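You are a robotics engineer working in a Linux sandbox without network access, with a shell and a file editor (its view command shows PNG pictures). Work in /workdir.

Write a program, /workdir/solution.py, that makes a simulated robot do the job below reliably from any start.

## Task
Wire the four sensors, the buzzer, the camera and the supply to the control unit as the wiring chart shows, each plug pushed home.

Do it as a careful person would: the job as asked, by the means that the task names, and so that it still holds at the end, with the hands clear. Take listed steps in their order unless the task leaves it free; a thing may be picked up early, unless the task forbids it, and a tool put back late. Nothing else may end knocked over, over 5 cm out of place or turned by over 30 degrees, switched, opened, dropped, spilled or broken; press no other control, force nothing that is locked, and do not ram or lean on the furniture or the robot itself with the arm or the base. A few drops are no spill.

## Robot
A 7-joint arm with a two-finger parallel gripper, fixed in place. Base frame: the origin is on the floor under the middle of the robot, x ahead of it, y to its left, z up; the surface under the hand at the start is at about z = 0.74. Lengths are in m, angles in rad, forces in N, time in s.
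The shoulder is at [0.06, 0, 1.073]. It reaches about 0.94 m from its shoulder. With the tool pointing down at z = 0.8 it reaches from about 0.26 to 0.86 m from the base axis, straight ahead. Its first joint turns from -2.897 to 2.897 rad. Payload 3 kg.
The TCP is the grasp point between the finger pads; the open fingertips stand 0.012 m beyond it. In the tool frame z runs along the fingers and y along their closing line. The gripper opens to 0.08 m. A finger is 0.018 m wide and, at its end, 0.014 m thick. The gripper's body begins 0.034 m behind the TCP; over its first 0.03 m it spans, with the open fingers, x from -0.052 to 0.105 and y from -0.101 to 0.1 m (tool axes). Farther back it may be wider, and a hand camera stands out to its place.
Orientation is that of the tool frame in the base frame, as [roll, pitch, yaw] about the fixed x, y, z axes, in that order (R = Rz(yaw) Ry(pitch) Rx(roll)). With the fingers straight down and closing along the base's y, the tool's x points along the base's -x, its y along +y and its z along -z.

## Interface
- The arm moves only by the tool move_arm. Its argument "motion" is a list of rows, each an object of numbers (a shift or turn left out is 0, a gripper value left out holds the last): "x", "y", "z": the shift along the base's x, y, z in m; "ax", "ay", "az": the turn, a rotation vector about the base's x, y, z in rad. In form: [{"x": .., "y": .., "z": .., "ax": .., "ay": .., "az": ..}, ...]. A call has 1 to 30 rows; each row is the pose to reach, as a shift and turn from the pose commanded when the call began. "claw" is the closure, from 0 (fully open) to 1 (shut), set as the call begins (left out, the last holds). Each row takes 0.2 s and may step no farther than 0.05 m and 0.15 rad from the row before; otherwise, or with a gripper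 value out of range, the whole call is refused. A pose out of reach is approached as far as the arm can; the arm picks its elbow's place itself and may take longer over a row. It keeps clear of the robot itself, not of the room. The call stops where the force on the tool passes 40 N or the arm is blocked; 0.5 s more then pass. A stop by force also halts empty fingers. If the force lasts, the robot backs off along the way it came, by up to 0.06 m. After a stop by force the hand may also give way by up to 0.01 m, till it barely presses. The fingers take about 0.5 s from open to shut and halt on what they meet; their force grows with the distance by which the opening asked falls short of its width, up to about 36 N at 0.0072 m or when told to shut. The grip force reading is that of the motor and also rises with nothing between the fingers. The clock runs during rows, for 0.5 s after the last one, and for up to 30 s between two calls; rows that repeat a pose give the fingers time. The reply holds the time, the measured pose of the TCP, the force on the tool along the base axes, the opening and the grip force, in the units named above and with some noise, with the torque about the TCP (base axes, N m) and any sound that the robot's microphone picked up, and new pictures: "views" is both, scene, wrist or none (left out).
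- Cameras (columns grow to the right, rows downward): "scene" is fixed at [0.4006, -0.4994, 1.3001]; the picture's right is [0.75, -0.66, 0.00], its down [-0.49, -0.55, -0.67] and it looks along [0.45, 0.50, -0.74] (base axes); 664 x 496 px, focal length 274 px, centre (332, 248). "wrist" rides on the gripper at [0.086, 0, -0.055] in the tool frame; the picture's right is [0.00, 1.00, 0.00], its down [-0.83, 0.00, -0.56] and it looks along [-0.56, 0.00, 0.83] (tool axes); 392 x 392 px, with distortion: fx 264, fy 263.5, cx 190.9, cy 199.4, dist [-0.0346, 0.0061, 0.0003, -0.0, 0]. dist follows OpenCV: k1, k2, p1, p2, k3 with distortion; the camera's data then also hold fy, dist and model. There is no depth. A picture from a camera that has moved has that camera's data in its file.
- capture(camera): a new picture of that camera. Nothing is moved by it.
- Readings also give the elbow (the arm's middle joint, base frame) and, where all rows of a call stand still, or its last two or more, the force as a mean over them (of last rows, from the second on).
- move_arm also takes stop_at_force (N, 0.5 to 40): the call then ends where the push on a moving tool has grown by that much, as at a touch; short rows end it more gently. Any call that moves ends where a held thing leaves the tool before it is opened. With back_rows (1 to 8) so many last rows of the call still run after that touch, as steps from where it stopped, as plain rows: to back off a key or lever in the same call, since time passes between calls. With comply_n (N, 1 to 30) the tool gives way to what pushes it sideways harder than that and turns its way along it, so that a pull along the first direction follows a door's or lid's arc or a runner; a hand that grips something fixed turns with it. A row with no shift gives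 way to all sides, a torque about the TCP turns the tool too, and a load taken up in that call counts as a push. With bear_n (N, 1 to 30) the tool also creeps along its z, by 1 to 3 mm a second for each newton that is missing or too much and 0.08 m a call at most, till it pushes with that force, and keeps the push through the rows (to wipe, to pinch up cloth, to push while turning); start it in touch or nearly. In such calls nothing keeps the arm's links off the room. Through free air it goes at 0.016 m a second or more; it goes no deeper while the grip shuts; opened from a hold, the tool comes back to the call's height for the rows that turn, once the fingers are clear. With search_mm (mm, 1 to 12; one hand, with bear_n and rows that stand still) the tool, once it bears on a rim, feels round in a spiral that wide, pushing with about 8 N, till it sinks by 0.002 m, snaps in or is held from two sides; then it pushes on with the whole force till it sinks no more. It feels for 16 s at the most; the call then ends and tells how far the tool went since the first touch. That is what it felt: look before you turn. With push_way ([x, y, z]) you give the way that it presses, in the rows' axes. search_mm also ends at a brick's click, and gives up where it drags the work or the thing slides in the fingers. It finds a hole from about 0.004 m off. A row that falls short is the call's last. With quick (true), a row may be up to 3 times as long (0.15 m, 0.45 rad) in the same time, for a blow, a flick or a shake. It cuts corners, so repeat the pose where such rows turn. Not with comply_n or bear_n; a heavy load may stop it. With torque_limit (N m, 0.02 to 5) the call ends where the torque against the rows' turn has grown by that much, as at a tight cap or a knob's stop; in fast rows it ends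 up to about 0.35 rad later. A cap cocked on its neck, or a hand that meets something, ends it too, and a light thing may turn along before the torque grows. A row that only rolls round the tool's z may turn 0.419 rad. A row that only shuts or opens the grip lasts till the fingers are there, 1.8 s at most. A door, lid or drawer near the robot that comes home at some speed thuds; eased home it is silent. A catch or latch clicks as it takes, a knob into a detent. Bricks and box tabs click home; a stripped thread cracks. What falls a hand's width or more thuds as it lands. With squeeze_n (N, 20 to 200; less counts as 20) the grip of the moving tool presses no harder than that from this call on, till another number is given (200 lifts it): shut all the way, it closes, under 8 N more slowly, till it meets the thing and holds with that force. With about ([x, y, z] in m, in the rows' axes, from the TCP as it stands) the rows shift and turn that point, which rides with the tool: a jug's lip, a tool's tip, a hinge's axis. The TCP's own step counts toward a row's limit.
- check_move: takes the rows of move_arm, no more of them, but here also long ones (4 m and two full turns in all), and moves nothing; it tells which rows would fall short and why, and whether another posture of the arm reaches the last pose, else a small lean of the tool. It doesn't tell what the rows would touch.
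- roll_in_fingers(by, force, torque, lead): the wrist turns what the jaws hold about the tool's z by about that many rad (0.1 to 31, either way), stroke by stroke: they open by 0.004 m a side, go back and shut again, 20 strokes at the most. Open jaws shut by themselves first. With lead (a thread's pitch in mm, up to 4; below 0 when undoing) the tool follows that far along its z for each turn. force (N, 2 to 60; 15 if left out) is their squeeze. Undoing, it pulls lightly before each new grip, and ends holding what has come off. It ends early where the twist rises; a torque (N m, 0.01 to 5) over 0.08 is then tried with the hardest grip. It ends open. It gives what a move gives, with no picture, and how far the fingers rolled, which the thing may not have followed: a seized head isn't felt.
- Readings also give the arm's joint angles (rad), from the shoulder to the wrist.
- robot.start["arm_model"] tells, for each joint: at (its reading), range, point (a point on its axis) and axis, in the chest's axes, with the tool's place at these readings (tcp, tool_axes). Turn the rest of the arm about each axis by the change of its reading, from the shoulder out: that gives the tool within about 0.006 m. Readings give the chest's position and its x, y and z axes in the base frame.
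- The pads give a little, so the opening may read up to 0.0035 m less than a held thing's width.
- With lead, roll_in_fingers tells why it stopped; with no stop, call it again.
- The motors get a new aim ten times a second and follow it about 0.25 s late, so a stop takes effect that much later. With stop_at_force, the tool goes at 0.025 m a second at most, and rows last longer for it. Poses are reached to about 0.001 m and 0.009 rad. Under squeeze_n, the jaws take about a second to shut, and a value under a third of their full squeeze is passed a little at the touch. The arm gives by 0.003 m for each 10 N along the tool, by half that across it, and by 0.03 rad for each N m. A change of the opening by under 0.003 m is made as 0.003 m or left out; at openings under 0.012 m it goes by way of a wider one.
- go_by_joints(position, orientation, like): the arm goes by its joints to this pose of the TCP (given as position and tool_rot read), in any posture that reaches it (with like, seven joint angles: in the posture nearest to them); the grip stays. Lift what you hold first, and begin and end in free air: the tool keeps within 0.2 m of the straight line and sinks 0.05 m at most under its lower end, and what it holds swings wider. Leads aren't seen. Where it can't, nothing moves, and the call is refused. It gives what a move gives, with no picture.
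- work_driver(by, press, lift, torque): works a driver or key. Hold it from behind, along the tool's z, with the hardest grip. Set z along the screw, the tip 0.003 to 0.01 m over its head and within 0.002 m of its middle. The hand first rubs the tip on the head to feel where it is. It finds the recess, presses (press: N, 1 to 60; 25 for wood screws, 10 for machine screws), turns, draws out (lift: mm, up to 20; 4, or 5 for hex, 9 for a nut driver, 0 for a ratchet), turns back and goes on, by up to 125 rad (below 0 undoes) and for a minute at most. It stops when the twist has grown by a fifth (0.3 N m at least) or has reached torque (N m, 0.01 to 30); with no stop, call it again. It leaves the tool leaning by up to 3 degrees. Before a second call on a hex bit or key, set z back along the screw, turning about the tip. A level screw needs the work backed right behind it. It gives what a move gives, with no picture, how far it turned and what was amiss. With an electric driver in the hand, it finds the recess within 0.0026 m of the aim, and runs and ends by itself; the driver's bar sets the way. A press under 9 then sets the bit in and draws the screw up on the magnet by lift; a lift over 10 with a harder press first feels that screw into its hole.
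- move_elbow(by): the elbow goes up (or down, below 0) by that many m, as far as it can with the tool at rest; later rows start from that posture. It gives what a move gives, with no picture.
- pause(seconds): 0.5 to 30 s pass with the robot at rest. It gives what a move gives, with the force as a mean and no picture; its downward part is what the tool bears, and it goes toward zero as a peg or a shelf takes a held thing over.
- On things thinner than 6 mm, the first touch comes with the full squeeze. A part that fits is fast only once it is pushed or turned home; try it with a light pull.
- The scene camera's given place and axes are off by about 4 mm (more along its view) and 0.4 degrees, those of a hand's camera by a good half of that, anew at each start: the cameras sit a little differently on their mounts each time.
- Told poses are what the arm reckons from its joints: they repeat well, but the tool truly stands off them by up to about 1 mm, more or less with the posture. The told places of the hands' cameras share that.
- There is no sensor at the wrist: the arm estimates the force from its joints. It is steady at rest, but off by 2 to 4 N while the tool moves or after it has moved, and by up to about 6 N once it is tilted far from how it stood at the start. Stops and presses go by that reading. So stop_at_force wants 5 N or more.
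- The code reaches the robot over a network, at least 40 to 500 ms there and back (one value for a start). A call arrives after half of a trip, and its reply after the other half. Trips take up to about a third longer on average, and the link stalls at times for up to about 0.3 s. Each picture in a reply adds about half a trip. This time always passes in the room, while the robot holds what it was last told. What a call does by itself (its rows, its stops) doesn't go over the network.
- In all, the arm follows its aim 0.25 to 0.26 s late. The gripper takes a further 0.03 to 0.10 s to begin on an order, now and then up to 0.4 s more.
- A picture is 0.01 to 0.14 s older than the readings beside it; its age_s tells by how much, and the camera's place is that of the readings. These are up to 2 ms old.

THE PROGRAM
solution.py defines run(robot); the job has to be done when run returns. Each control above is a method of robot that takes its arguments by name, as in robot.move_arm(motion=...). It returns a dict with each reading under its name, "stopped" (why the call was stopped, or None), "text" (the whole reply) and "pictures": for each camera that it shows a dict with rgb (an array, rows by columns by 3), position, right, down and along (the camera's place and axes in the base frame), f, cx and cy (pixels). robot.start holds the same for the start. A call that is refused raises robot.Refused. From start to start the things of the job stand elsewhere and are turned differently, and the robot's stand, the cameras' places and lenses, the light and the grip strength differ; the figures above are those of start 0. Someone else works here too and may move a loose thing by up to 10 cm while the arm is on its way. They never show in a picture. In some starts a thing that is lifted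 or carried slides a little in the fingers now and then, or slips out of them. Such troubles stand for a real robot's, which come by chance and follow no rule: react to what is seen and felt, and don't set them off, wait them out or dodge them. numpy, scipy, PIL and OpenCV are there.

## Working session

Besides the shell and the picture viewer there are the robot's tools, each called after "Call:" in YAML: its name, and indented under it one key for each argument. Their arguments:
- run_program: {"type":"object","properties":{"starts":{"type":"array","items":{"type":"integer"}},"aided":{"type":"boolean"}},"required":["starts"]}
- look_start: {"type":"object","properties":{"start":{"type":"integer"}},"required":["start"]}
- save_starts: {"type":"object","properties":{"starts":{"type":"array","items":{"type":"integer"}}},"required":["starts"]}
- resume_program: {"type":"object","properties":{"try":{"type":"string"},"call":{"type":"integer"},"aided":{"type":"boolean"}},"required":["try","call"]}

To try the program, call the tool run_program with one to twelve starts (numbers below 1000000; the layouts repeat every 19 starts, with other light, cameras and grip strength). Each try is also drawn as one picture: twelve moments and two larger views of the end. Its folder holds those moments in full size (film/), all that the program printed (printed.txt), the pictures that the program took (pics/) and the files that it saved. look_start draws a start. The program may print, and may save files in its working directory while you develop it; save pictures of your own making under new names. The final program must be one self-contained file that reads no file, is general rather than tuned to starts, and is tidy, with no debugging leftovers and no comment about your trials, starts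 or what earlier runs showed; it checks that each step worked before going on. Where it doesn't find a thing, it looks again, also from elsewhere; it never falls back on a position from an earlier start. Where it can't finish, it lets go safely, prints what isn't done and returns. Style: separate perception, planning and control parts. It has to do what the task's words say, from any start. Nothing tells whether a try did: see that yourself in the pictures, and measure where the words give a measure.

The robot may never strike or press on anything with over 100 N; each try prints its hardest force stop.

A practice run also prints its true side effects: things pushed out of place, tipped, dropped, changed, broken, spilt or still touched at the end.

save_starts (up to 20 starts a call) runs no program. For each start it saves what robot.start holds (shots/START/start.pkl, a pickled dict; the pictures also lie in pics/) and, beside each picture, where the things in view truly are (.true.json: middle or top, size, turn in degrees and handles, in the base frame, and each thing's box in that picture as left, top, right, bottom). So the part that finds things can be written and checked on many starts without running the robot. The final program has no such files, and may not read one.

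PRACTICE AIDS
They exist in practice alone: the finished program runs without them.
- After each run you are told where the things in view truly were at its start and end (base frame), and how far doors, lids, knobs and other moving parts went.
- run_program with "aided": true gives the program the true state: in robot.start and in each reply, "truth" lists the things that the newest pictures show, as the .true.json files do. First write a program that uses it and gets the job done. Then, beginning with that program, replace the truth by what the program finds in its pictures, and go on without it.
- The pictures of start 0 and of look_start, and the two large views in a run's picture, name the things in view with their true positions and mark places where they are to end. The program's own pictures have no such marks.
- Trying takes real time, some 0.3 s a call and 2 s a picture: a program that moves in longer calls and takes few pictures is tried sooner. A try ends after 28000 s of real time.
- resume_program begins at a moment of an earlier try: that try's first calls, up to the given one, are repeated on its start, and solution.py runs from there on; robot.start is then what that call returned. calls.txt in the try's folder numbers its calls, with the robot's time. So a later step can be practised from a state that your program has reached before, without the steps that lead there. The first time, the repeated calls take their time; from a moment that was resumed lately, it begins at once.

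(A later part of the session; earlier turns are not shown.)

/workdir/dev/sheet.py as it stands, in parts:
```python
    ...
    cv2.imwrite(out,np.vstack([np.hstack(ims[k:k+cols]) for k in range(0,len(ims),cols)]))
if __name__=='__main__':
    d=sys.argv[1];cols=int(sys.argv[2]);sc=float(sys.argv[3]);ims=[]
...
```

```bash
cd /workdir; mkdir -p parts; cat > parts/00_head.py <<'EOF'
"""Wire a parking aid: seven leads, fourteen plugs, each pushed home.

Perception finds the row of sockets, the plugs and the run of the cords in the
pictures of the hand camera. Planning chooses the next lead, its plug and the
grip. Control moves the arm and checks each step by sight, feel and sound.
"""
from dataclasses import dataclass, field

import cv2
import numpy as np
from scipy import ndimage, optimize
from scipy.spatial.transform import Rotation

# ---------------------------------------------------------------------------
# The job and the shapes of its parts (m)
# ---------------------------------------------------------------------------

# The sockets as they stand in their row, with their spacing to the left of its middle.
SOCKETS = {
    'sensor A': 0.345, 'sensor B': 0.290, 'sensor C': 0.235, 'sensor D': 0.180,
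    'unit A': 0.114, 'unit B': 0.076, 'unit C': 0.038, 'unit D': 0.0,
    'unit BUZZ': -0.038, 'unit CAM': -0.076, 'unit 12V': -0.114,
    'buzzer': -0.187, 'camera': -0.257, 'supply': -0.336,
}
# The wiring chart: the colour of the lead, its left socket and its right socket.
CHART = [
    ('black', 'sensor A', 'unit A'), ('black', 'sensor B', 'unit B'),
    ('black', 'sensor C', 'unit C'), ('black', 'sensor D', 'unit D'),
    ('blue', 'unit BUZZ', 'buzzer'), ('yellow', 'unit CAM', 'camera'),
    ('red', 'unit 12V', 'supply'),
]
TABLE_Z = 0.74
SOCKET_HEIGHT = 0.034
RING_INNER, RING_OUTER = 0.0032, 0.0096
UP = np.array([0.0, 0.0, 1.0])


def ahead(heading):
    return np.array([np.cos(heading), np.sin(heading), 0.0])


def left_of(heading):
    return np.array([-np.sin(heading), np.cos(heading), 0.0])


def wrap(angle):
    return (angle + np.pi) % (2 * np.pi) - np.pi

EOF
cat > parts/10_camera.py <<'EOF'

# ---------------------------------------------------------------------------
# Perception: the camera
# ---------------------------------------------------------------------------

class View:
    """A picture with its camera; `mount` corrects the told place (shift, turn)."""

    def __init__(self, picture, mount=None):
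        self.picture = picture
        self.rgb = np.ascontiguousarray(picture['rgb'], np.uint8)
        self.axes = np.array([picture['right'], picture['down'], picture['along']], float)
        self.place = np.array(picture['position'], float)
        if mount is not None:
            self.place = self.place + mount[:3] @ self.axes
            self.axes = Rotation.from_rotvec(mount[3:]).as_matrix() @ self.axes
        self.matrix = np.array([[picture['f'], 0, picture['cx']],
                                [0, picture.get('fy', picture['f']), picture['cy']],
                                [0, 0, 1.0]])
        self.dist = np.array(picture.get('dist', np.zeros(5)), float)

    def project(self, points):
        local = (np.asarray(points) - self.place) @ self.axes.T
        depth = np.maximum(local[..., 2], 1e-4)
        x, y = local[..., 0] / depth, local[..., 1] / depth
        r2 = np.minimum(x * x + y * y, 3.0)
        gain = 1 + r2 * (self.dist[0] + r2 * self.dist[1])
        skew = 2 * (self.dist[2] * y + self.dist[3] * x)
        return np.stack([self.matrix[0, 0] * (x * (gain + skew) + self.dist[3] * r2) + self.matrix[0, 2],
                         self.matrix[1, 1] * (y * (gain + skew) + self.dist[2] * r2) + self.matrix[1, 2]], -1)

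    def on_level(self, pixels, z):
        """Where the rays through these pixels meet the level z."""
        pixels = np.asarray(pixels, float)
        flat = cv2.undistortPoints(pixels.reshape(-1, 1, 2), self.matrix, self.dist).reshape(-1, 2)
        rays = np.c_[flat, np.ones(len(flat))] @ self.axes
        reach = (z - self.place[2]) / np.minimum(rays[:, 2], -0.05)
        return (self.place + reach[:, None] * rays).reshape(pixels.shape[:-1] + (3,))

    def sample(self, image, points, outside=0.0):
        """The values of an image of this view at a 2-D array of points in the room."""
        pixels = self.project(points).astype(np.float32)
        return cv2.remap(image, pixels[..., 0], pixels[..., 1], cv2.INTER_LINEAR,
                         borderMode=cv2.BORDER_CONSTANT, borderValue=outside)

    def grey(self):
        return cv2.cvtColor(self.rgb, cv2.COLOR_RGB2GRAY).astype(np.float32)

EOF
cat > parts/20_row.py <<'EOF'

# ---------------------------------------------------------------------------
# Perception: the row of sockets
# ---------------------------------------------------------------------------

@dataclass
class Row:
    """The common front of the devices. `out` runs from it toward the robot, `side` to the left."""
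    middle: np.ndarray
    heading: float
    sides: dict = field(default_factory=lambda: dict(SOCKETS))

    @property
    def table(self):
        return self.middle[2] - SOCKET_HEIGHT

    def point(self, out, side, height):
        return (self.middle - out * ahead(self.heading) + side * left_of(self.heading)
                + (height - SOCKET_HEIGHT) * UP)

    def socket(self, name):
        return self.point(0.0, self.sides[name], SOCKET_HEIGHT)

    def out(self, points):
        return (self.middle[:2] - np.asarray(points)[..., :2]) @ ahead(self.heading)[:2]

    def side(self, points):
        return (np.asarray(points)[..., :2] - self.middle[:2]) @ left_of(self.heading)[:2]


def ring_candidates(view):
    """Places at socket height that look like a light ring on black, with their scores."""
    grey = view.grey()
    rows, columns = grey.shape
    points = view.on_level(np.dstack(np.meshgrid(np.arange(columns), np.arange(rows))),
                           TABLE_Z + SOCKET_HEIGHT)
    pixels = view.project(points).astype(np.float32)
    rise = (view.project(points + 0.01 * UP) - pixels).astype(np.float32) / 0.01
    angles = np.arange(12) * np.pi / 6
    gaze = np.arctan2(view.axes[2, 1], view.axes[2, 0])
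    score = np.zeros_like(grey)
    for heading in gaze + np.radians(np.arange(-60, 61, 20)):
        run = (view.project(points + 0.01 * left_of(heading)) - pixels).astype(np.float32) / 0.01

        def circle(radius):
            return np.array([cv2.remap(grey, pixels + run * float(radius * np.cos(a))
                                       + rise * float(radius * np.sin(a)), None, cv2.INTER_LINEAR)
                             for a in angles])

        ring, around = circle((RING_INNER + RING_OUTER) / 2), circle(RING_OUTER + 0.0035)
        light, dark = ring.mean(0), around.mean(0)
        contrast = light - dark - ring.std(0) - around.std(0) + 0.7 * (light - np.maximum(grey, dark))
        score = np.maximum(score, contrast / (light + dark + 10))
    near = np.linalg.norm(points - view.place, axis=-1) < 0.8
    peaks = (score == ndimage.maximum_filter(score, 7)) & (score > 0.15) & near
    best = np.argsort(-score[peaks])[:40]
    return points[peaks][best], score[peaks][best]


def guess_row(points, weights):
    """The row whose spacing fits the ring candidates best, and how much of it they support."""
    spacing = np.array(list(SOCKETS.values()))
    best, support = None, 0.0
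    for first in points:
        for second in points:
            span = first - second
            heading = np.arctan2(-span[0], span[1])
            if not 0.03 < np.linalg.norm(span) < 0.3 or ahead(heading) @ first < 0.3:
                continue
            side, out = (points - first) @ left_of(heading), (points - first) @ ahead(heading)
            miss = np.hypot(side[None, :, None] + spacing[:, None, None] - spacing, 0.7 * out[None, :, None])
            fits = (weights[None, :, None] * np.exp(-(miss / 0.006) ** 2)).max(1).sum(1)
            if fits.max() > support:
                support = fits.max()
                best = Row(first - spacing[fits.argmax()] * left_of(heading), heading)
    return best, support


def locate_ring(view, row, name, slack=0.008):
    """The pixel at the middle of this socket's ring, or None where no free ring is seen there."""
    pitch = 0.0004
    half = int(0.013 / pitch)
    steps = np.arange(-half - int(slack / pitch), half + int(slack / pitch) + 1) * pitch
    sideways, upward = np.meshgrid(steps, steps)
    centre = row.socket(name)
    patch = view.sample(view.grey(), centre + sideways[..., None] * left_of(row.heading)
                        + upward[..., None] * UP)
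    radius = np.hypot(*np.mgrid[-half:half + 1, -half:half + 1]) * pitch
    ring = cv2.GaussianBlur(((radius > RING_INNER) & (radius < RING_OUTER)).astype(np.float32), (0, 0), 1.8)
    match = cv2.matchTemplate(patch, ring, cv2.TM_CCOEFF_NORMED)
    i, j = np.unravel_index(match.argmax(), match.shape)
    if match[i, j] < 0.9 or not (0 < i < len(match) - 1 and 0 < j < len(match) - 1):
        return None

    def summit(a, b, c):
        return 0.5 * (a - c) / (a - 2 * b + c)

    up = steps[half + i] + pitch * summit(*match[i - 1:i + 2, j])
    side = steps[half + j] + pitch * summit(*match[i, j - 1:j + 2])
    return view.project(centre + side * left_of(row.heading) + up * UP)


def adjust_row(pictures, row, mount):
    """Fit the row, each socket and the camera's mount to the rings in these pictures.

    Returns the row, the mount and the names of the sockets that were seen.
    """
    names = list(SOCKETS)
    sightings = []
    for picture in pictures:
        view = View(picture, mount)
        rings = {name: locate_ring(view, row, name) for name in names}
        sightings.append({name: pixel for name, pixel in rings.items() if pixel is not None})
    spacing = np.array(list(SOCKETS.values()))

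    def unpack(x):
        return Row(x[:3], x[3], dict(zip(names, spacing + x[10:]))), x[4:10]

    def misfit(x):
        trial, trial_mount = unpack(x)
        parts = [(x[2:3] - TABLE_Z - SOCKET_HEIGHT) / 0.003, x[4:7] / 0.003, x[7:10] / 0.006, x[10:] / 0.001]
        for picture, rings in zip(pictures, sightings):
            if rings:
                seen = View(picture, trial_mount).project([trial.socket(name) for name in rings])
                parts.append(((seen - np.array(list(rings.values()))) / 0.4).ravel())
        return np.concatenate(parts)

    start = np.r_[row.middle, row.heading, mount, np.zeros(len(names))]
    fit = optimize.least_squares(misfit, start, loss='soft_l1', x_scale=0.001)
    return (*unpack(fit.x), {name for rings in sightings for name in rings})

EOF
cat > parts/60_arm.py <<'EOF'

# ---------------------------------------------------------------------------
# Control: the arm
# ---------------------------------------------------------------------------

def tool_axes(heading, lean=0.0):
    """The tool with its fingers down, tipped forward by `lean`, its camera facing `heading`."""
    upright = np.column_stack([-ahead(heading), left_of(heading), -UP])
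    return Rotation.from_rotvec(-lean * left_of(heading)).as_matrix() @ upright


class Arm:
    """Moves the tool to poses of the base frame and keeps the last readings."""

    def __init__(self, robot):
        self.robot = robot
        self.reply = robot.start
        self.mount = np.zeros(6)
        self.take_aim()

    @property
    def position(self):
        return np.array(self.reply['position'], float)

    @property
    def axes(self):
        return Rotation.from_euler('xyz', self.reply['tool_rot']).as_matrix()

    def take_aim(self):
        self.aim_position, self.aim_axes = self.position, self.axes

    def rows(self, poses, step=0.04):
        rows, position, axes = [], self.aim_position, self.aim_axes
        for next_position, next_axes in poses:
            turn = Rotation.from_matrix(next_axes @ axes.T).as_rotvec()
            count = int(max(1, np.ceil(np.linalg.norm(next_position - position) / step),
                            np.ceil(np.linalg.norm(turn) / 0.13)))
            for share in np.arange(1, count + 1) / count:
                rows.append((position + share * (next_position - position),
                             Rotation.from_rotvec(share * turn).as_matrix() @ axes))
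            position, axes = next_position, next_axes
        return rows

    def motion(self, rows):
        return [dict(zip(('x', 'y', 'z', 'ax', 'ay', 'az'), map(float, np.r_[
            position - self.aim_position, Rotation.from_matrix(axes @ self.aim_axes.T).as_rotvec()])))
            for position, axes in rows]

    def follow(self, poses, step=0.04, rest=0, look=False, **options):
        rows = self.rows(poses, step)
        rows += rows[-1:] * rest
        while rows:
            batch, rows = rows[:30], rows[30:]
            views = {'views': 'wrist'} if look and not rows else {}
            self.reply = self.robot.move_arm(motion=self.motion(batch), **views, **options)
            if self.reply['stopped']:
                self.take_aim()
                return False
            self.aim_position, self.aim_axes = batch[-1]
        return True

    def reaches(self, position, axes):
        reply = self.robot.check_move(motion=self.motion([(position, axes)]))
        return not reply.get('would fall short')

    def look(self):
        return View(self.robot.capture(camera='wrist')['pictures']['wrist'], self.mount)

EOF
cat > dev/x1.py <<'EOF'
CAMERA_IN_TOOL=np.array([0.086,0,-0.055])
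def run(robot):
    arm=Arm(robot)
    row,sup=guess_row(*ring_candidates(View(robot.start['pictures']['wrist'])))
    print(row.middle,np.degrees(row.heading),sup)
    pics=[]
    for side,yaw in [(0.27,-20),(0.2,20),(0.03,-25),(0.03,25),(-0.18,-20),(-0.26,20)]:
        p,R=row.point(0.12,side,0.17),tool_axes(row.heading+np.radians(yaw))
        ok=arm.follow([(p,R)],rest=1,look=True)
        print(ok,arm.reply['stopped'],(arm.position-p).round(4))
        pics.append(arm.reply['pictures']['wrist'])
    for k in range(2):
        row,arm.mount,seen=adjust_row(pics,row,arm.mount)
        print(row.middle.round(4),np.degrees(row.heading),(arm.mount*1000).round(1),len(seen),[round((row.sides[n]-SOCKETS[n])*1000,1) for n in SOCKETS])
    for side in [-0.28,-0.1,0.1,0.28]:
        R=tool_axes(row.heading,np.radians(-22)); p=row.point(0.165,side,0.30)-R@CAMERA_IN_TOOL
        print(robot.check_move(motion=arm.motion([(p,R)]))['text'])
        ok=arm.follow([(p,R)],rest=1,look=True)
        print(ok,arm.reply['stopped'],(arm.position-p).round(4),arm.reply['joint angles'])
    for n in ['sensor A','supply']:
      for lean in (0,8,12,16):
        print(n,lean,robot.check_move(motion=arm.motion([(row.point(0.01,row.sides[n],0.043),tool_axes(row.heading,np.radians(lean)))]))['text'][:150])
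    import pickle; pickle.dump((row.middle,row.heading,row.sides,arm.mount),open('row.pkl','wb'))
EOF
cat parts/00_head.py parts/10_camera.py parts/20_row.py parts/60_arm.py dev/x1.py > solution.py
```

```text
(no output)
```

Call:
run_program:
  starts: [7,8]
  aided: true

```text
start 7: the program ran to its end; ended at 26 s after 22 calls; force stops 0; side effects: none; picture: runs/005_start7/film.png
truly, at the start (base frame, m): black lead middle [0.622, 0.29, 0.743]; black plug middle [0.736, 0.253, 0.748], turned -120.0 degrees; black plug middle [0.71, 0.21, 0.748], turned -120.0 degrees; black lead middle [0.603, 0.154, 0.743]; black plug middle [0.723, 0.157, 0.748], turned -101.0 degrees; black plug middle [0.713, 0.108, 0.748], turned -101.0 degrees; black lead middle [0.628, -0.107, 0.743]; black plug middle [0.732, -0.043, 0.748], turned -65.0 degrees; black plug middle [0.741, -0.089, 0.748], turned -67.0 degrees; black lead middle [0.594, -0.331, 0.743]; black plug middle [0.673, -0.242, 0.748], turned -54.0 degrees; black plug middle [0.702, -0.282, 0.748], turned -54.0 degrees; blue lead middle [0.632, -0.422, 0.743]; blue plug middle [0.737, -0.366, 0.748], turned -74.0 degrees; blue plug middle [0.751, -0.414, 0.748], turned -74.0 degrees; yellow lead middle [0.58, 0.006, 0.743]
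truly, at the end (base frame, m): black lead middle [0.622, 0.29, 0.743]; black plug middle [0.736, 0.253, 0.748], turned -120.0 degrees; black plug middle [0.71, 0.21, 0.748], turned -120.0 degrees; black lead middle [0.603, 0.154, 0.743]; black plug middle [0.723, 0.157, 0.748], turned -101.0 degrees; black plug middle [0.713, 0.108, 0.748], turned -101.0 degrees; black lead middle [0.628, -0.107, 0.743]; black plug middle [0.732, -0.043, 0.748], turned -65.0 degrees; black plug middle [0.741, -0.089, 0.748], turned -67.0 degrees; black lead middle [0.594, -0.331, 0.743]; black plug middle [0.673, -0.242, 0.748], turned -54.0 degrees; black plug middle [0.702, -0.282, 0.748], turned -54.0 degrees; blue lead middle [0.632, -0.422, 0.743]; blue plug middle [0.737, -0.366, 0.748], turned -74.0 degrees; blue plug middle [0.751, -0.414, 0.748], turned -74.0 degrees; yellow lead middle [0.58, 0.006, 0.743]
[ 0.80854059 -0.06298249  0.774     ] 0.36003456411130785 9.208167215963808
True None [-0.0005  0.0005 -0.0006]
True None [-0.0005  0.0002  0.    ]
True None [-0.0008 -0.0005 -0.0001]
True None [ 0.     -0.0001 -0.0001]
True None [-0.001  -0.0005 -0.0002]
True None [-0.0006 -0.0002 -0.0002]
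[ 0.8108 -0.0581  0.7738] 0.06877600618885518 [ 1.7 -0.2 -1.4 -0.3 -3.3  2.2] 14 [np.float64(-0.4), np.float64(-0.3), np.float64(-0.2), np.float64(-0.1), np.float64(0.0), np.float64(0.2), np.float64(-0.0), np.float64(-0.0), np.float64(0.2), np.float64(0.2), np.float64(0.2), np.float64(0.1), np.float64(0.0), np.float64(0.1)]
[ 0.8108 -0.0581  0.7739] 0.06900515907258455 [ 1.7 -0.2 -1.4 -0.2 -3.4  2.2] 14 [np.float64(-0.4), np.float64(-0.3), np.float64(-0.2), np.float64(-0.1), np.float64(0.0), np.float64(0.2), np.float64(-0.0), np.float64(-0.0), np.float64(0.2), np.float64(0.2), np.float64(0.2), np.float64(0.1), np.float64(0.0), np.float64(0.1)]
every row is in reach
True None [-0.0017  0.0003  0.0001] [-0.45, 1.168, 0.061, 0.471, -0.216, 1.845, -0.436]
every row is in reach
True None [-0.0002  0.0001  0.0002] [-0.387, 0.742, 0.255, 1.241, -0.232, 1.562, -0.117]
every row is in reach
True None [-0.0002  0.0002 -0.0004] [-0.201, 0.693, 0.358, 1.349, -0.18, 1.52, 0.169]
every row is in reach
True None [-0.0005 -0.0004  0.0001] [0.056, 0.833, 0.393, 1.124, -0.148, 1.592, 0.405]
sensor A 0 every row is in reach
sensor A 8 every row is in reach
sensor A 12 every row is in reach
sensor A 16 every row is in reach
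supply 0 would fall short: row 1 (row 1: the arm is stretched; short by 0.078 m and 0.052 rad; no clear posture reaches the last pose from here)
supply 8 would fall short: row 1 (row 1: the arm is stretched; short by 0.026 m and 0.017 rad; no clear posture reaches the last pose from here)
supply 12 would fall short: row 1 (row 1: the arm is stretched; short by 0.005 m and 0.0 rad; no clear posture reaches the last pose from here; it does with the
supply 16 every row is in reach

start 8: the program ran to its end; ended at 22 s after 22 calls; force stops 0; side effects: none; picture: runs/005_start8/film.png
truly, at the start (base frame, m): black lead middle [0.15, 0.681, 0.743]; black plug middle [0.231, 0.771, 0.748], turned -53.0 degrees; black plug middle [0.257, 0.729, 0.748], turned -55.0 degrees; black lead middle [0.175, 0.6, 0.744]; black plug middle [0.28, 0.656, 0.748], turned -75.0 degrees; black plug middle [0.293, 0.608, 0.748], turned -77.0 degrees; black lead middle [0.368, 0.469, 0.743]; black plug middle [0.448, 0.557, 0.748], turned -53.0 degrees; black plug middle [0.477, 0.516, 0.748], turned -54.0 degrees; black lead middle [0.543, 0.306, 0.743]; black plug middle [0.591, 0.415, 0.748], turned -36.0 degrees; black plug middle [0.632, 0.385, 0.748], turned -36.0 degrees; blue lead middle [0.529, 0.183, 0.743]; blue plug middle [0.584, 0.288, 0.748], turned -40.0 degrees; blue plug middle [0.623, 0.256, 0.748], turned -40.0 degrees; yellow lead middle [0.293, 0.435, 0.744]
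truly, at the end (base frame, m): black lead middle [0.15, 0.681, 0.743]; black plug middle [0.231, 0.771, 0.748], turned -53.0 degrees; black plug middle [0.257, 0.729, 0.748], turned -55.0 degrees; black lead middle [0.175, 0.6, 0.744]; black plug middle [0.28, 0.656, 0.748], turned -75.0 degrees; black plug middle [0.293, 0.608, 0.748], turned -77.0 degrees; black lead middle [0.368, 0.469, 0.743]; black plug middle [0.448, 0.557, 0.748], turned -53.0 degrees; black plug middle [0.477, 0.516, 0.748], turned -54.0 degrees; black lead middle [0.543, 0.306, 0.743]; black plug middle [0.591, 0.415, 0.748], turned -36.0 degrees; black plug middle [0.632, 0.385, 0.748], turned -36.0 degrees; blue lead middle [0.529, 0.183, 0.743]; blue plug middle [0.584, 0.288, 0.748], turned -40.0 degrees; blue plug middle [0.623, 0.256, 0.748], turned -40.0 degrees; yellow lead middle [0.293, 0.435, 0.744]
[0.50508551 0.56488928 0.774     ] 44.68964662421646 8.32732640731819
True None [ 0.0002 -0.0005 -0.0004]
True None [ 0.0004 -0.0004 -0.0001]
True None [-0.0001 -0.     -0.0006]
True None [-0.0003 -0.0003 -0.0007]
True None [-0.0001 -0.0004  0.    ]
True None [-0.0001 -0.0007 -0.0001]
[0.5107 0.5661 0.7732] 44.92430170376366 [-0.6 -0.8 -2.1  2.8 -0.4 -1.7] 14 [np.float64(-0.0), np.float64(-0.0), np.float64(-0.1), np.float64(0.0), np.float64(0.0), np.float64(0.0), np.float64(0.0), np.float64(0.1), np.float64(0.2), np.float64(0.1), np.float64(-0.0), np.float64(-0.1), np.float64(-0.1), np.float64(-0.2)]
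[0.5107 0.5661 0.7732] 44.92580840293105 [-0.8 -0.8 -2.1  2.9 -1.1 -1.5] 14 [np.float64(-0.0), np.float64(-0.1), np.float64(-0.1), np.float64(0.0), np.float64(0.0), np.float64(0.0), np.float64(0.0), np.float64(0.1), np.float64(0.2), np.float64(0.1), np.float64(0.0), np.float64(-0.1), np.float64(-0.1), np.float64(-0.2)]
every row is in reach
True None [-0.0002 -0.0003 -0.0003] [0.579, 0.644, -0.101, 1.391, -0.051, 1.477, -0.279]
every row is in reach
True None [ 0.0001  0.0001 -0.0004] [0.759, 0.548, 0.0, 1.543, -0.01, 1.435, -0.019]
every row is in reach
True None [-0.0004 -0.0004  0.0001] [0.986, 0.628, 0.077, 1.414, 0.054, 1.471, 0.26]
every row is in reach
True None [-0.0001 -0.0004 -0.0005] [1.192, 0.946, 0.148, 0.88, 0.065, 1.656, 0.513]
sensor A 0 would fall short: row 1 (row 1: the arm is stretched; short by 0.085 m and 0.14 rad; no clear posture reaches the last pose from here; it does with th
sensor A 8 every row is in reach
sensor A 12 every row is in reach
sensor A 16 every row is in reach
supply 0 every row is in reach
supply 8 every row is in reach
supply 12 every row is in reach
supply 16 every row is in reach
```

```bash
cd /workdir; cat > dev/util.py <<'EOF'
import json,glob,os,cv2,numpy as np,pickle,sys,types
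def load(png):
    d=json.load(open(png[:-4]+'.json')); d['rgb']=cv2.imread(png)[...,::-1].copy(); return d
def pics(run): return sorted(glob.glob(f'/workdir/runs/{run}/pics/*_wrist.png'))
def lib():
    src=''.join(open(p).read() for p in sorted(glob.glob('/workdir/parts/*.py')))
    open('/workdir/tmp/sol_lib.py','w').write(src)
    sys.path.insert(0,'/workdir/tmp'); import sol_lib; return sol_lib
def sheet(ims,cols,out='/workdir/tmp/a.png'):
    h=max(i.shape[0] for i in ims); w=max(i.shape[1] for i in ims)
    ims=[cv2.copyMakeBorder(i,0,h-i.shape[0],0,w-i.shape[1],cv2.BORDER_CONSTANT) for i in ims]
    while len(ims)%cols: ims.append(ims[0]*0)
    cv2.imwrite(out,np.vstack([np.hstack(ims[k:k+cols]) for k in range(0,len(ims),cols)]))
def up(png,sc=1.0,label=True):
    im=cv2.imread(png)
    if im.shape[1]==392: im=im[::-1,::-1]
    im=cv2.resize(im,None,fx=sc,fy=sc,interpolation=cv2.INTER_CUBIC)
    if label: cv2.putText(im,os.path.basename(png)[:-10],(5,18),0,0.6,(0,255,0),2)
    return im
if __name__=='__main__':
    run,cols,sc=sys.argv[1],int(sys.argv[2]),float(sys.argv[3])
    P=sorted(glob.glob(f'/workdir/runs/{run}/pics/*.png'))
    num=lambda p:int(os.path.basename(p).split('_')[0])
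    sel=[]
    for a in sys.argv[4:]:
        lo,hi=(a.split('-')+[a])[:2]; sel+=[p for p in P if int(lo)<=num(p)<=int(hi)]
    sheet([up(p,sc) for p in sel],cols)
EOF
ls runs/005_start7/pics | grep png | tr '\n' ' '; python3 -c "
import sys; sys.path.insert(0,'dev'); from util import *
sheet([up(p,1.2) for r in ['005_start7','005_start8'] for p in pics(r)[-5:-1][::-1]],4)"
```

```text
000_scene.png 000_wrist.png 001_wrist.png 002_wrist.png 004_wrist.png 005_wrist.png 006_wrist.png 008_wrist.png 010_wrist.png 013_wrist.png 015_wrist.png 018_wrist.png 
```

View /workdir/tmp/a.png

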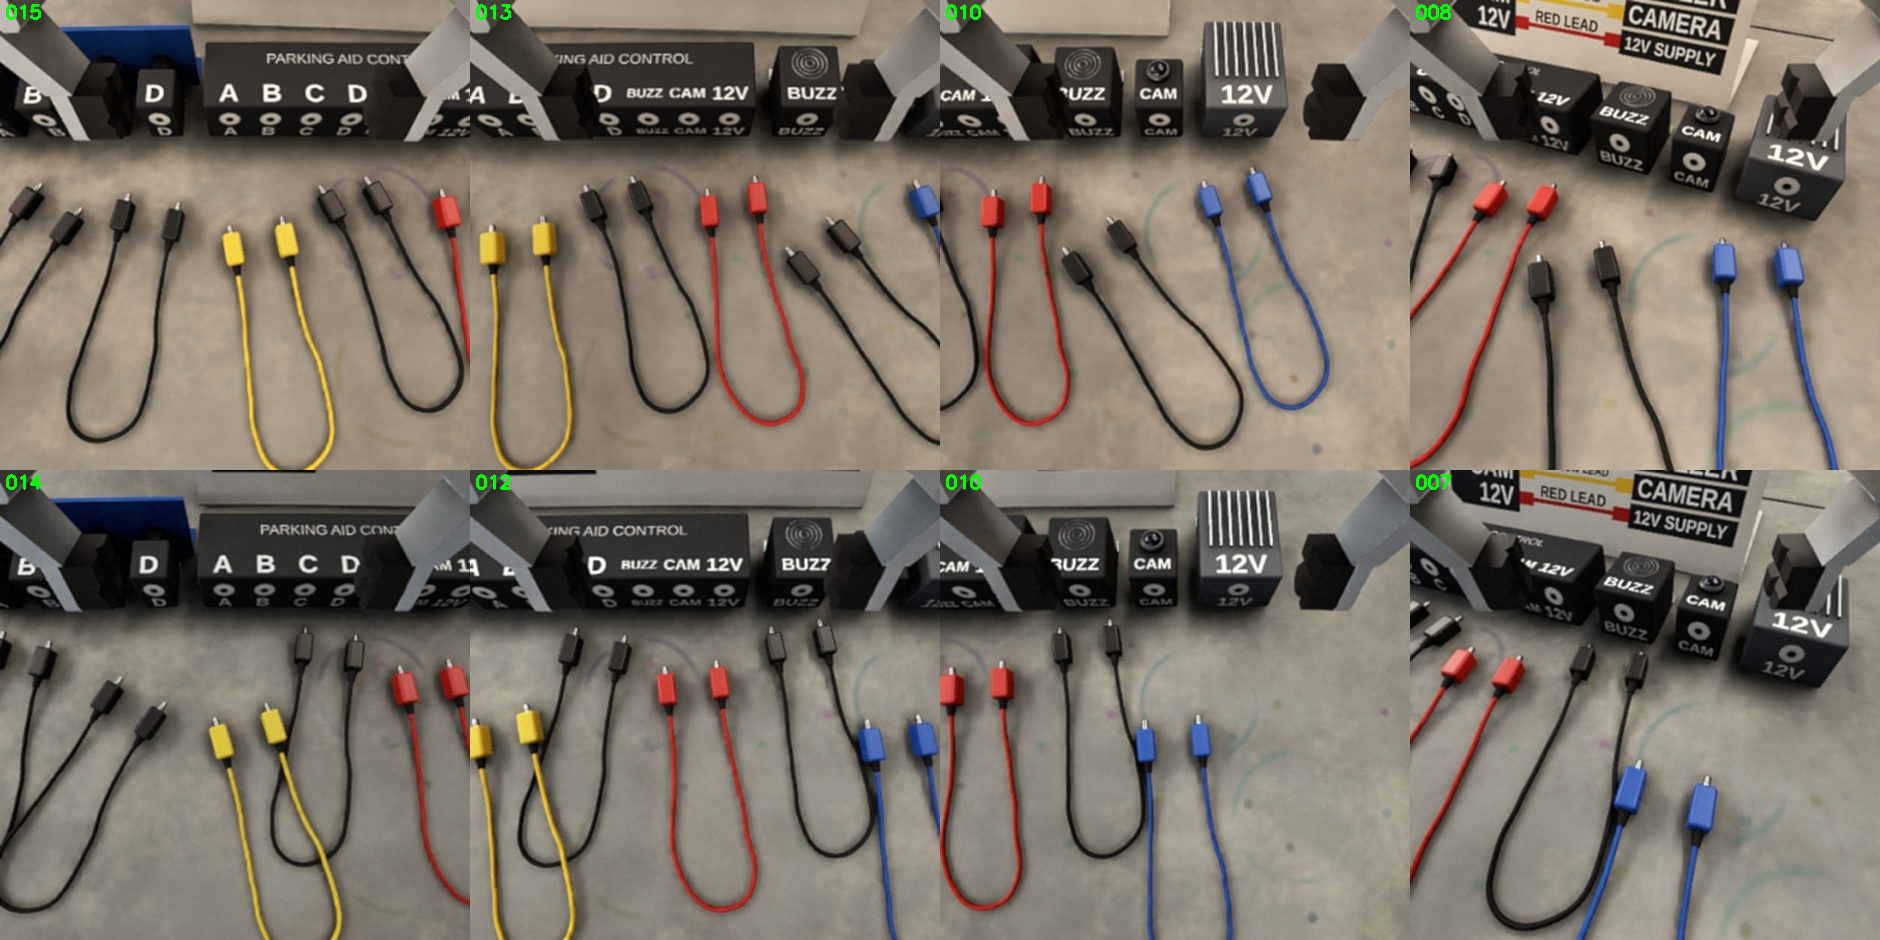

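```bash
cd /workdir; cat > dev/xbase.py <<'EOF'
CAMERA_IN_TOOL=np.array([0.086,0,-0.055])
LOG=open('log.txt','w')
def log(*a): print(*a,file=LOG,flush=True)
def show(tag,arm):
    r=arm.reply
    log(tag,{k:v for k,v in r.items() if k not in('text','pictures','truth','joint angles','elbow','chest position','chest axes',"joints allow a turn about the tool's z of",'wrist_torque','tool_rot')})
def survey(robot,arm):
    row,sup=guess_row(*ring_candidates(View(robot.start['pictures']['wrist'])))
    pics=[]
    for side,yaw in [(0.27,-20),(0.2,20),(0.03,-25),(0.03,25),(-0.18,-20),(-0.26,20)]:
        arm.follow([(row.point(0.12,side,0.17),tool_axes(row.heading+np.radians(yaw)))],rest=1,look=True)
        pics.append(arm.reply['pictures']['wrist'])
    for k in range(2):
        row,arm.mount,seen=adjust_row(pics,row,arm.mount)
    log(row.middle.round(4),np.degrees(row.heading),(arm.mount*1000).round(1),len(seen))
    import pickle; pickle.dump((row.middle,row.heading,row.sides,arm.mount),open('row.pkl','wb'))
    return row
def over(arm,row,side,out=0.165,h=0.30):
    R=tool_axes(row.heading,np.radians(-22)); p=row.point(out,side,h)-R@CAMERA_IN_TOOL
    arm.follow([(p,R)],rest=1,look=True)
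def plugs(arm):
    return [t for t in arm.reply['truth'] if 'plug' in t['name']]
def tpick(arm,row,k,lean=np.radians(12)):
    t=plugs(arm)[k]; h=np.radians(t['yaw']+90); log('pick',t)
    g=np.array(t['centre'])-0.010*ahead(h); g[2]=row.table+0.0175
    R=tool_axes(h,lean)
    arm.follow([(g+0.05*UP,R)],rest=1,look=True,claw=0.62)
    arm.follow([(g,R)],step=0.015,rest=1); show('down',arm)
    arm.follow([(g,R)],rest=2,claw=1,look=True); show('grip',arm)
    return arm.position[2]-row.table-0.008,g,R
def tinsert(arm,row,name,dz,lean=np.radians(12),off=(0,0)):
    R=tool_axes(row.heading,lean)
    p=row.point(0.042,row.sides[name]+off[0],SOCKET_HEIGHT+dz+off[1])
    arm.follow([(p,R)],step=0.02,rest=2,look=True); show('pre',arm); log('aim',p.round(4))
    arm.reply=arm.robot.move_arm(motion=[{}]*2,bear_n=30,search_mm=5,push_way=ahead(row.heading).tolist(),views='wrist'); show('push',arm)
    log(arm.reply['text'][-600:]); log(row.out(arm.position),row.side(arm.position)-row.sides[name])
    arm.reply=arm.robot.move_arm(motion=[{}]*2); show('still',arm)
    arm.take_aim()
    arm.follow([(arm.position,R)],rest=2,claw=0.72); show('open',arm)
    arm.follow([(arm.position+0.06*UP,R)],step=0.02,rest=1,look=True); show('up',arm)
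EOF
cat > dev/x2.py <<'EOF'
def run(robot):
    arm=Arm(robot); row=survey(robot,arm)
    over(arm,row,-0.15)
    R0=tool_axes(row.heading,np.radians(12))
    dz,g,R=tpick(arm,row,6)
    for hgt in (0.1,0.2,0.3,0.42):
        arm.follow([(np.r_[g[:2],row.table+hgt],R)],rest=3,look=True); robot.capture(camera='scene'); log(hgt,plugs(arm)[6:8])
    arm.follow([(row.point(0.10,0.18,0.42),R0)],rest=3,look=True); robot.capture(camera='scene')
    for hgt in (0.3,0.2,0.1):
        arm.follow([(row.point(0.10,0.18,hgt),R0)],rest=1,step=0.02); robot.capture(camera='scene'); log(hgt,plugs(arm)[6:8])
    tinsert(arm,row,'sensor D',dz)
    over(arm,row,0.1); log(plugs(arm))
    dz,g,R=tpick(arm,row,5)
    arm.follow([(g+0.07*UP,R),(row.point(0.08,0.038,0.08),R0)],step=0.03)
    tinsert(arm,row,'unit C',dz,off=(0.003,-0.002))
    over(arm,row,0.0); log(plugs(arm))
EOF
cat parts/00_head.py parts/10_camera.py parts/20_row.py parts/60_arm.py dev/xbase.py dev/x2.py > solution.py
```

```text
(no output)
```

Call:
run_program:
  starts: [0]
  aided: true

```text
start 0: the program ran to its end; ended at 70 s after 42 calls; force stops 0; side effects: none; picture: runs/006_start0/film.png
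truly, at the start (base frame, m): black lead middle [0.422, 0.221, 0.743]; black plug middle [0.538, 0.25, 0.748], turned -88.0 degrees; black plug middle [0.54, 0.2, 0.748], turned -88.0 degrees; black lead middle [0.457, 0.141, 0.743]; black plug middle [0.576, 0.144, 0.748], turned -101.0 degrees; black plug middle [0.567, 0.095, 0.748], turned -101.0 degrees; black lead middle [0.516, -0.063, 0.745]; black plug middle [0.632, -0.064, 0.748], turned -102.0 degrees; black plug middle [0.629, -0.101, 0.748], turned -95.0 degrees; black lead middle [0.512, -0.265, 0.743]; black plug middle [0.619, -0.238, 0.748], turned -73.0 degrees; black plug middle [0.634, -0.285, 0.748], turned -73.0 degrees; blue lead middle [0.429, -0.31, 0.743]; blue plug middle [0.546, -0.333, 0.748], turned -113.0 degrees; blue plug middle [0.526, -0.379, 0.748], turned -113.0 degrees; yellow lead middle [0.527, -0.019, 0.743]
truly, at the end (base frame, m): black lead middle [0.422, 0.221, 0.743]; black plug middle [0.538, 0.25, 0.748], turned -88.0 degrees; black plug middle [0.54, 0.2, 0.748], turned -88.0 degrees; black lead middle [0.457, 0.14, 0.743]; black plug middle [0.576, 0.144, 0.748], turned -101.0 degrees; black plug middle [0.567, 0.094, 0.748], turned -97.0 degrees; black lead middle [0.565, -0.025, 0.752]; black plug middle [0.648, -0.06, 0.749], turned -127.0 degrees; black plug middle [0.695, -0.022, 0.774], turned -90.0 degrees; black lead middle [0.596, 0.206, 0.755]; black plug middle [0.695, 0.12, 0.774], turned -90.0 degrees; black plug middle [0.54, 0.116, 0.756], turned -164.0 degrees; blue lead middle [0.429, -0.31, 0.743]; blue plug middle [0.546, -0.333, 0.748], turned -113.0 degrees; blue plug middle [0.526, -0.379, 0.748], turned -113.0 degrees; yellow lead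 middle [0.527, -0.019, 0.743]
```

```bash
cd /workdir; sed "s/'//g; s/size: \[0.016, 0.016, 0.05\], //g; s/, box: \[[^]]*\]//g" runs/006_start0/log.txt | grep -v "^joint\|^elbow\|^chest\|^wrist_\|^grip\|^tool_rot" | cut -c1-420; python3 dev/util.py 006_start0 6 0.62 8-60
```

```text
[ 0.709  -0.0593  0.7747] -0.050220878607067754 [ 1.9  2.3  2.4 -0.5 -0.3 -1.6] 14
pick {name: black plug, centre: [0.619, -0.238, 0.748], yaw: -73.0, tilt: 90, foot_top_z: [0.74, 0.756]}
down {stopped: None, t: 18.8, position: [0.6098, -0.2408, 0.7581], wrist_force: [-1.9, 1.5, 1.7], gripper_width: 0.0304, grip_force: 0.0}
0.1 [{name: black plug, centre: [0.619, -0.238, 0.831], yaw: -72.0, tilt: 90, foot_top_z: [0.823, 0.839]}, {name: black plug, centre: [0.634, -0.285, 0.748], yaw: -73.0, tilt: 90, foot_top_z: [0.74, 0.756]}]
0.2 [{name: blue plug, centre: [0.526, -0.379, 0.748], yaw: -113.0, tilt: 90, foot_top_z: [0.74, 0.756]}, {name: yellow plug, centre: [0.646, -0.009, 0.748], yaw: -76.0, tilt: 90, foot_top_z: [0.74, 0.756]}]
0.3 [{name: black plug, centre: [0.618, -0.238, 1.03], yaw: -72.0, tilt: 90, foot_top_z: [1.022, 1.039]}, {name: black plug, centre: [0.639, -0.297, 0.753], yaw: 170.0, tilt: 69, foot_top_z: [0.737, 0.77]}]
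0.42 [{name: black plug, centre: [0.619, -0.238, 1.151], yaw: -72.0, tilt: 90, foot_top_z: [1.143, 1.159]}, {name: black plug, centre: [0.478, -0.225, 0.783], yaw: 82.0, tilt: 13, foot_top_z: [0.756, 0.81]}]
0.3 [{name: black plug, centre: [0.619, 0.121, 1.031], yaw: -90.0, tilt: 90, foot_top_z: [1.023, 1.039]}, {name: black plug, centre: [0.542, 0.114, 0.759], yaw: 81.0, tilt: 72, foot_top_z: [0.743, 0.775]}]
0.2 [{name: black plug, centre: [0.619, 0.121, 0.931], yaw: -90.0, tilt: 90, foot_top_z: [0.923, 0.939]}, {name: black plug, centre: [0.541, 0.117, 0.752], yaw: -110.0, tilt: 94, foot_top_z: [0.742, 0.762]}]
0.1 [{name: black plug, centre: [0.619, 0.121, 0.83], yaw: -90.0, tilt: 90, foot_top_z: [0.822, 0.839]}, {name: black plug, centre: [0.541, 0.117, 0.752], yaw: -134.0, tilt: 94, foot_top_z: [0.742, 0.763]}]
pre {stopped: None, t: 40.0, position: [0.6671, 0.1204, 0.7838], wrist_force: [-1.0, -1.0, 0.7], mean force: [-0.81, -0.85, 0.65], gripper_width: 0.0151, grip_force: 35.9}
aim [0.6672 0.1207 0.7842]
push {stopped: stopped in row 2: it sank and bears again, or is held from two sides; the commanded pose is now the measured one, t: 44.3, position: [0.6856, 0.1202, 0.7844], wrist_force: [-2.2, -0.2, 3.0], mean force: [-9.48, -0.91, 2.11], gripper_width: 0.0151, grip_force: 36.5, the tool went since the first touch: [0.0071, -0.0001, 0.0004], heard: snap, stopped in row 2: it sank and bears again, or is held from two
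, 3.14]
mean force: [-9.48, -0.91, 2.11]
the tool went since the first touch: [0.0071, -0.0001, 0.0004]
heard: snap
stopped in row 2: it sank and bears again, or is held from two sides; the commanded pose is now the measured one
0.02359901051254898 -0.0004990402836894947
still {stopped: None, t: 45.3, position: [0.6856, 0.1202, 0.7844], wrist_force: [-1.0, -0.2, 1.8], mean force: [-1.07, -0.16, 1.81], gripper_width: 0.0151, grip_force: 35.4}
open {stopped: None, t: 46.5, position: [0.6854, 0.1201, 0.7844], wrist_force: [-1.8, -0.3, 1.3], mean force: [-1.88, -0.39, 1.24], gripper_width: 0.0221, grip_force: 0.1}
up {stopped: None, t: 48.1, position: [0.6858, 0.1194, 0.8442], wrist_force: [-0.3, 0.9, 0.5], gripper_width: 0.0221, grip_force: 0.0}
[{name: black plug, centre: [0.538, 0.25, 0.748], yaw: -88.0, tilt: 90, foot_top_z: [0.74, 0.756]}, {name: black plug, centre: [0.54, 0.2, 0.748], yaw: -88.0, tilt: 90, foot_top_z: [0.74, 0.756]}, {name: black plug, centre: [0.576, 0.144, 0.748], yaw: -101.0, tilt: 90, foot_top_z: [0.74, 0.756]}, {name: black plug, centre: [0.567, 0.094, 0.748], yaw: -97.0, tilt: 90, foot_top_z: [0.74, 0.756]}, {name: black plug, cen
pick {name: black plug, centre: [0.629, -0.101, 0.748], yaw: -95.0, tilt: 90, foot_top_z: [0.74, 0.756]}
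down {stopped: None, t: 53.6, position: [0.6193, -0.1004, 0.7576], wrist_force: [-1.5, 0.3, 1.7], gripper_width: 0.0302, grip_force: 0.1}
pre {stopped: None, t: 58.4, position: [0.6674, -0.0185, 0.781], wrist_force: [-1.1, 0.4, 1.1], mean force: [-0.77, 0.23, 0.97], gripper_width: 0.0151, grip_force: 36.2}
aim [ 0.6671 -0.0183  0.7815]
push {stopped: stopped in row 2: it sank and bears again, or is held from two sides; the commanded pose is now the measured one, t: 64.8, position: [0.6844, -0.0219, 0.7843], wrist_force: [-2.7, -1.4, 2.9], mean force: [-9.8, -0.83, 2.53], gripper_width: 0.0151, grip_force: 36.2, the tool went since the first touch: [0.0096, -0.0031, 0.0032], heard: snap, stopped in row 2: it sank and bears again, or is held from two
181, 3.14]
mean force: [-9.8, -0.83, 2.53]
the tool went since the first touch: [0.0096, -0.0031, 0.0032]
heard: snap
stopped in row 2: it sank and bears again, or is held from two sides; the commanded pose is now the measured one
0.024674456620296072 -0.0005415382667007737
still {stopped: None, t: 65.8, position: [0.6844, -0.0219, 0.7843], wrist_force: [-0.8, -1.2, 2.6], mean force: [-1.34, -1.23, 2.49], gripper_width: 0.0151, grip_force: 35.9}
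open {stopped: None, t: 67.0, position: [0.6852, -0.0219, 0.784], wrist_force: [-0.5, -0.4, 0.3], mean force: [-0.51, -0.54, 0.37], gripper_width: 0.0221, grip_force: 0.0}
up {stopped: None, t: 68.4, position: [0.6852, -0.0218, 0.8436], wrist_force: [-1.0, 0.5, 2.2], gripper_width: 0.0221, grip_force: 0.0}
[{name: black plug, centre: [0.538, 0.25, 0.748], yaw: -88.0, tilt: 90, foot_top_z: [0.74, 0.756]}, {name: black plug, centre: [0.54, 0.2, 0.748], yaw: -88.0, tilt: 90, foot_top_z: [0.74, 0.756]}, {name: black plug, centre: [0.576, 0.144, 0.748], yaw: -101.0, tilt: 90, foot_top_z: [0.74, 0.756]}, {name: black plug, centre: [0.567, 0.094, 0.748], yaw: -97.0, tilt: 90, foot_top_z: [0.74, 0.756]}, {name: black plug, cen
```

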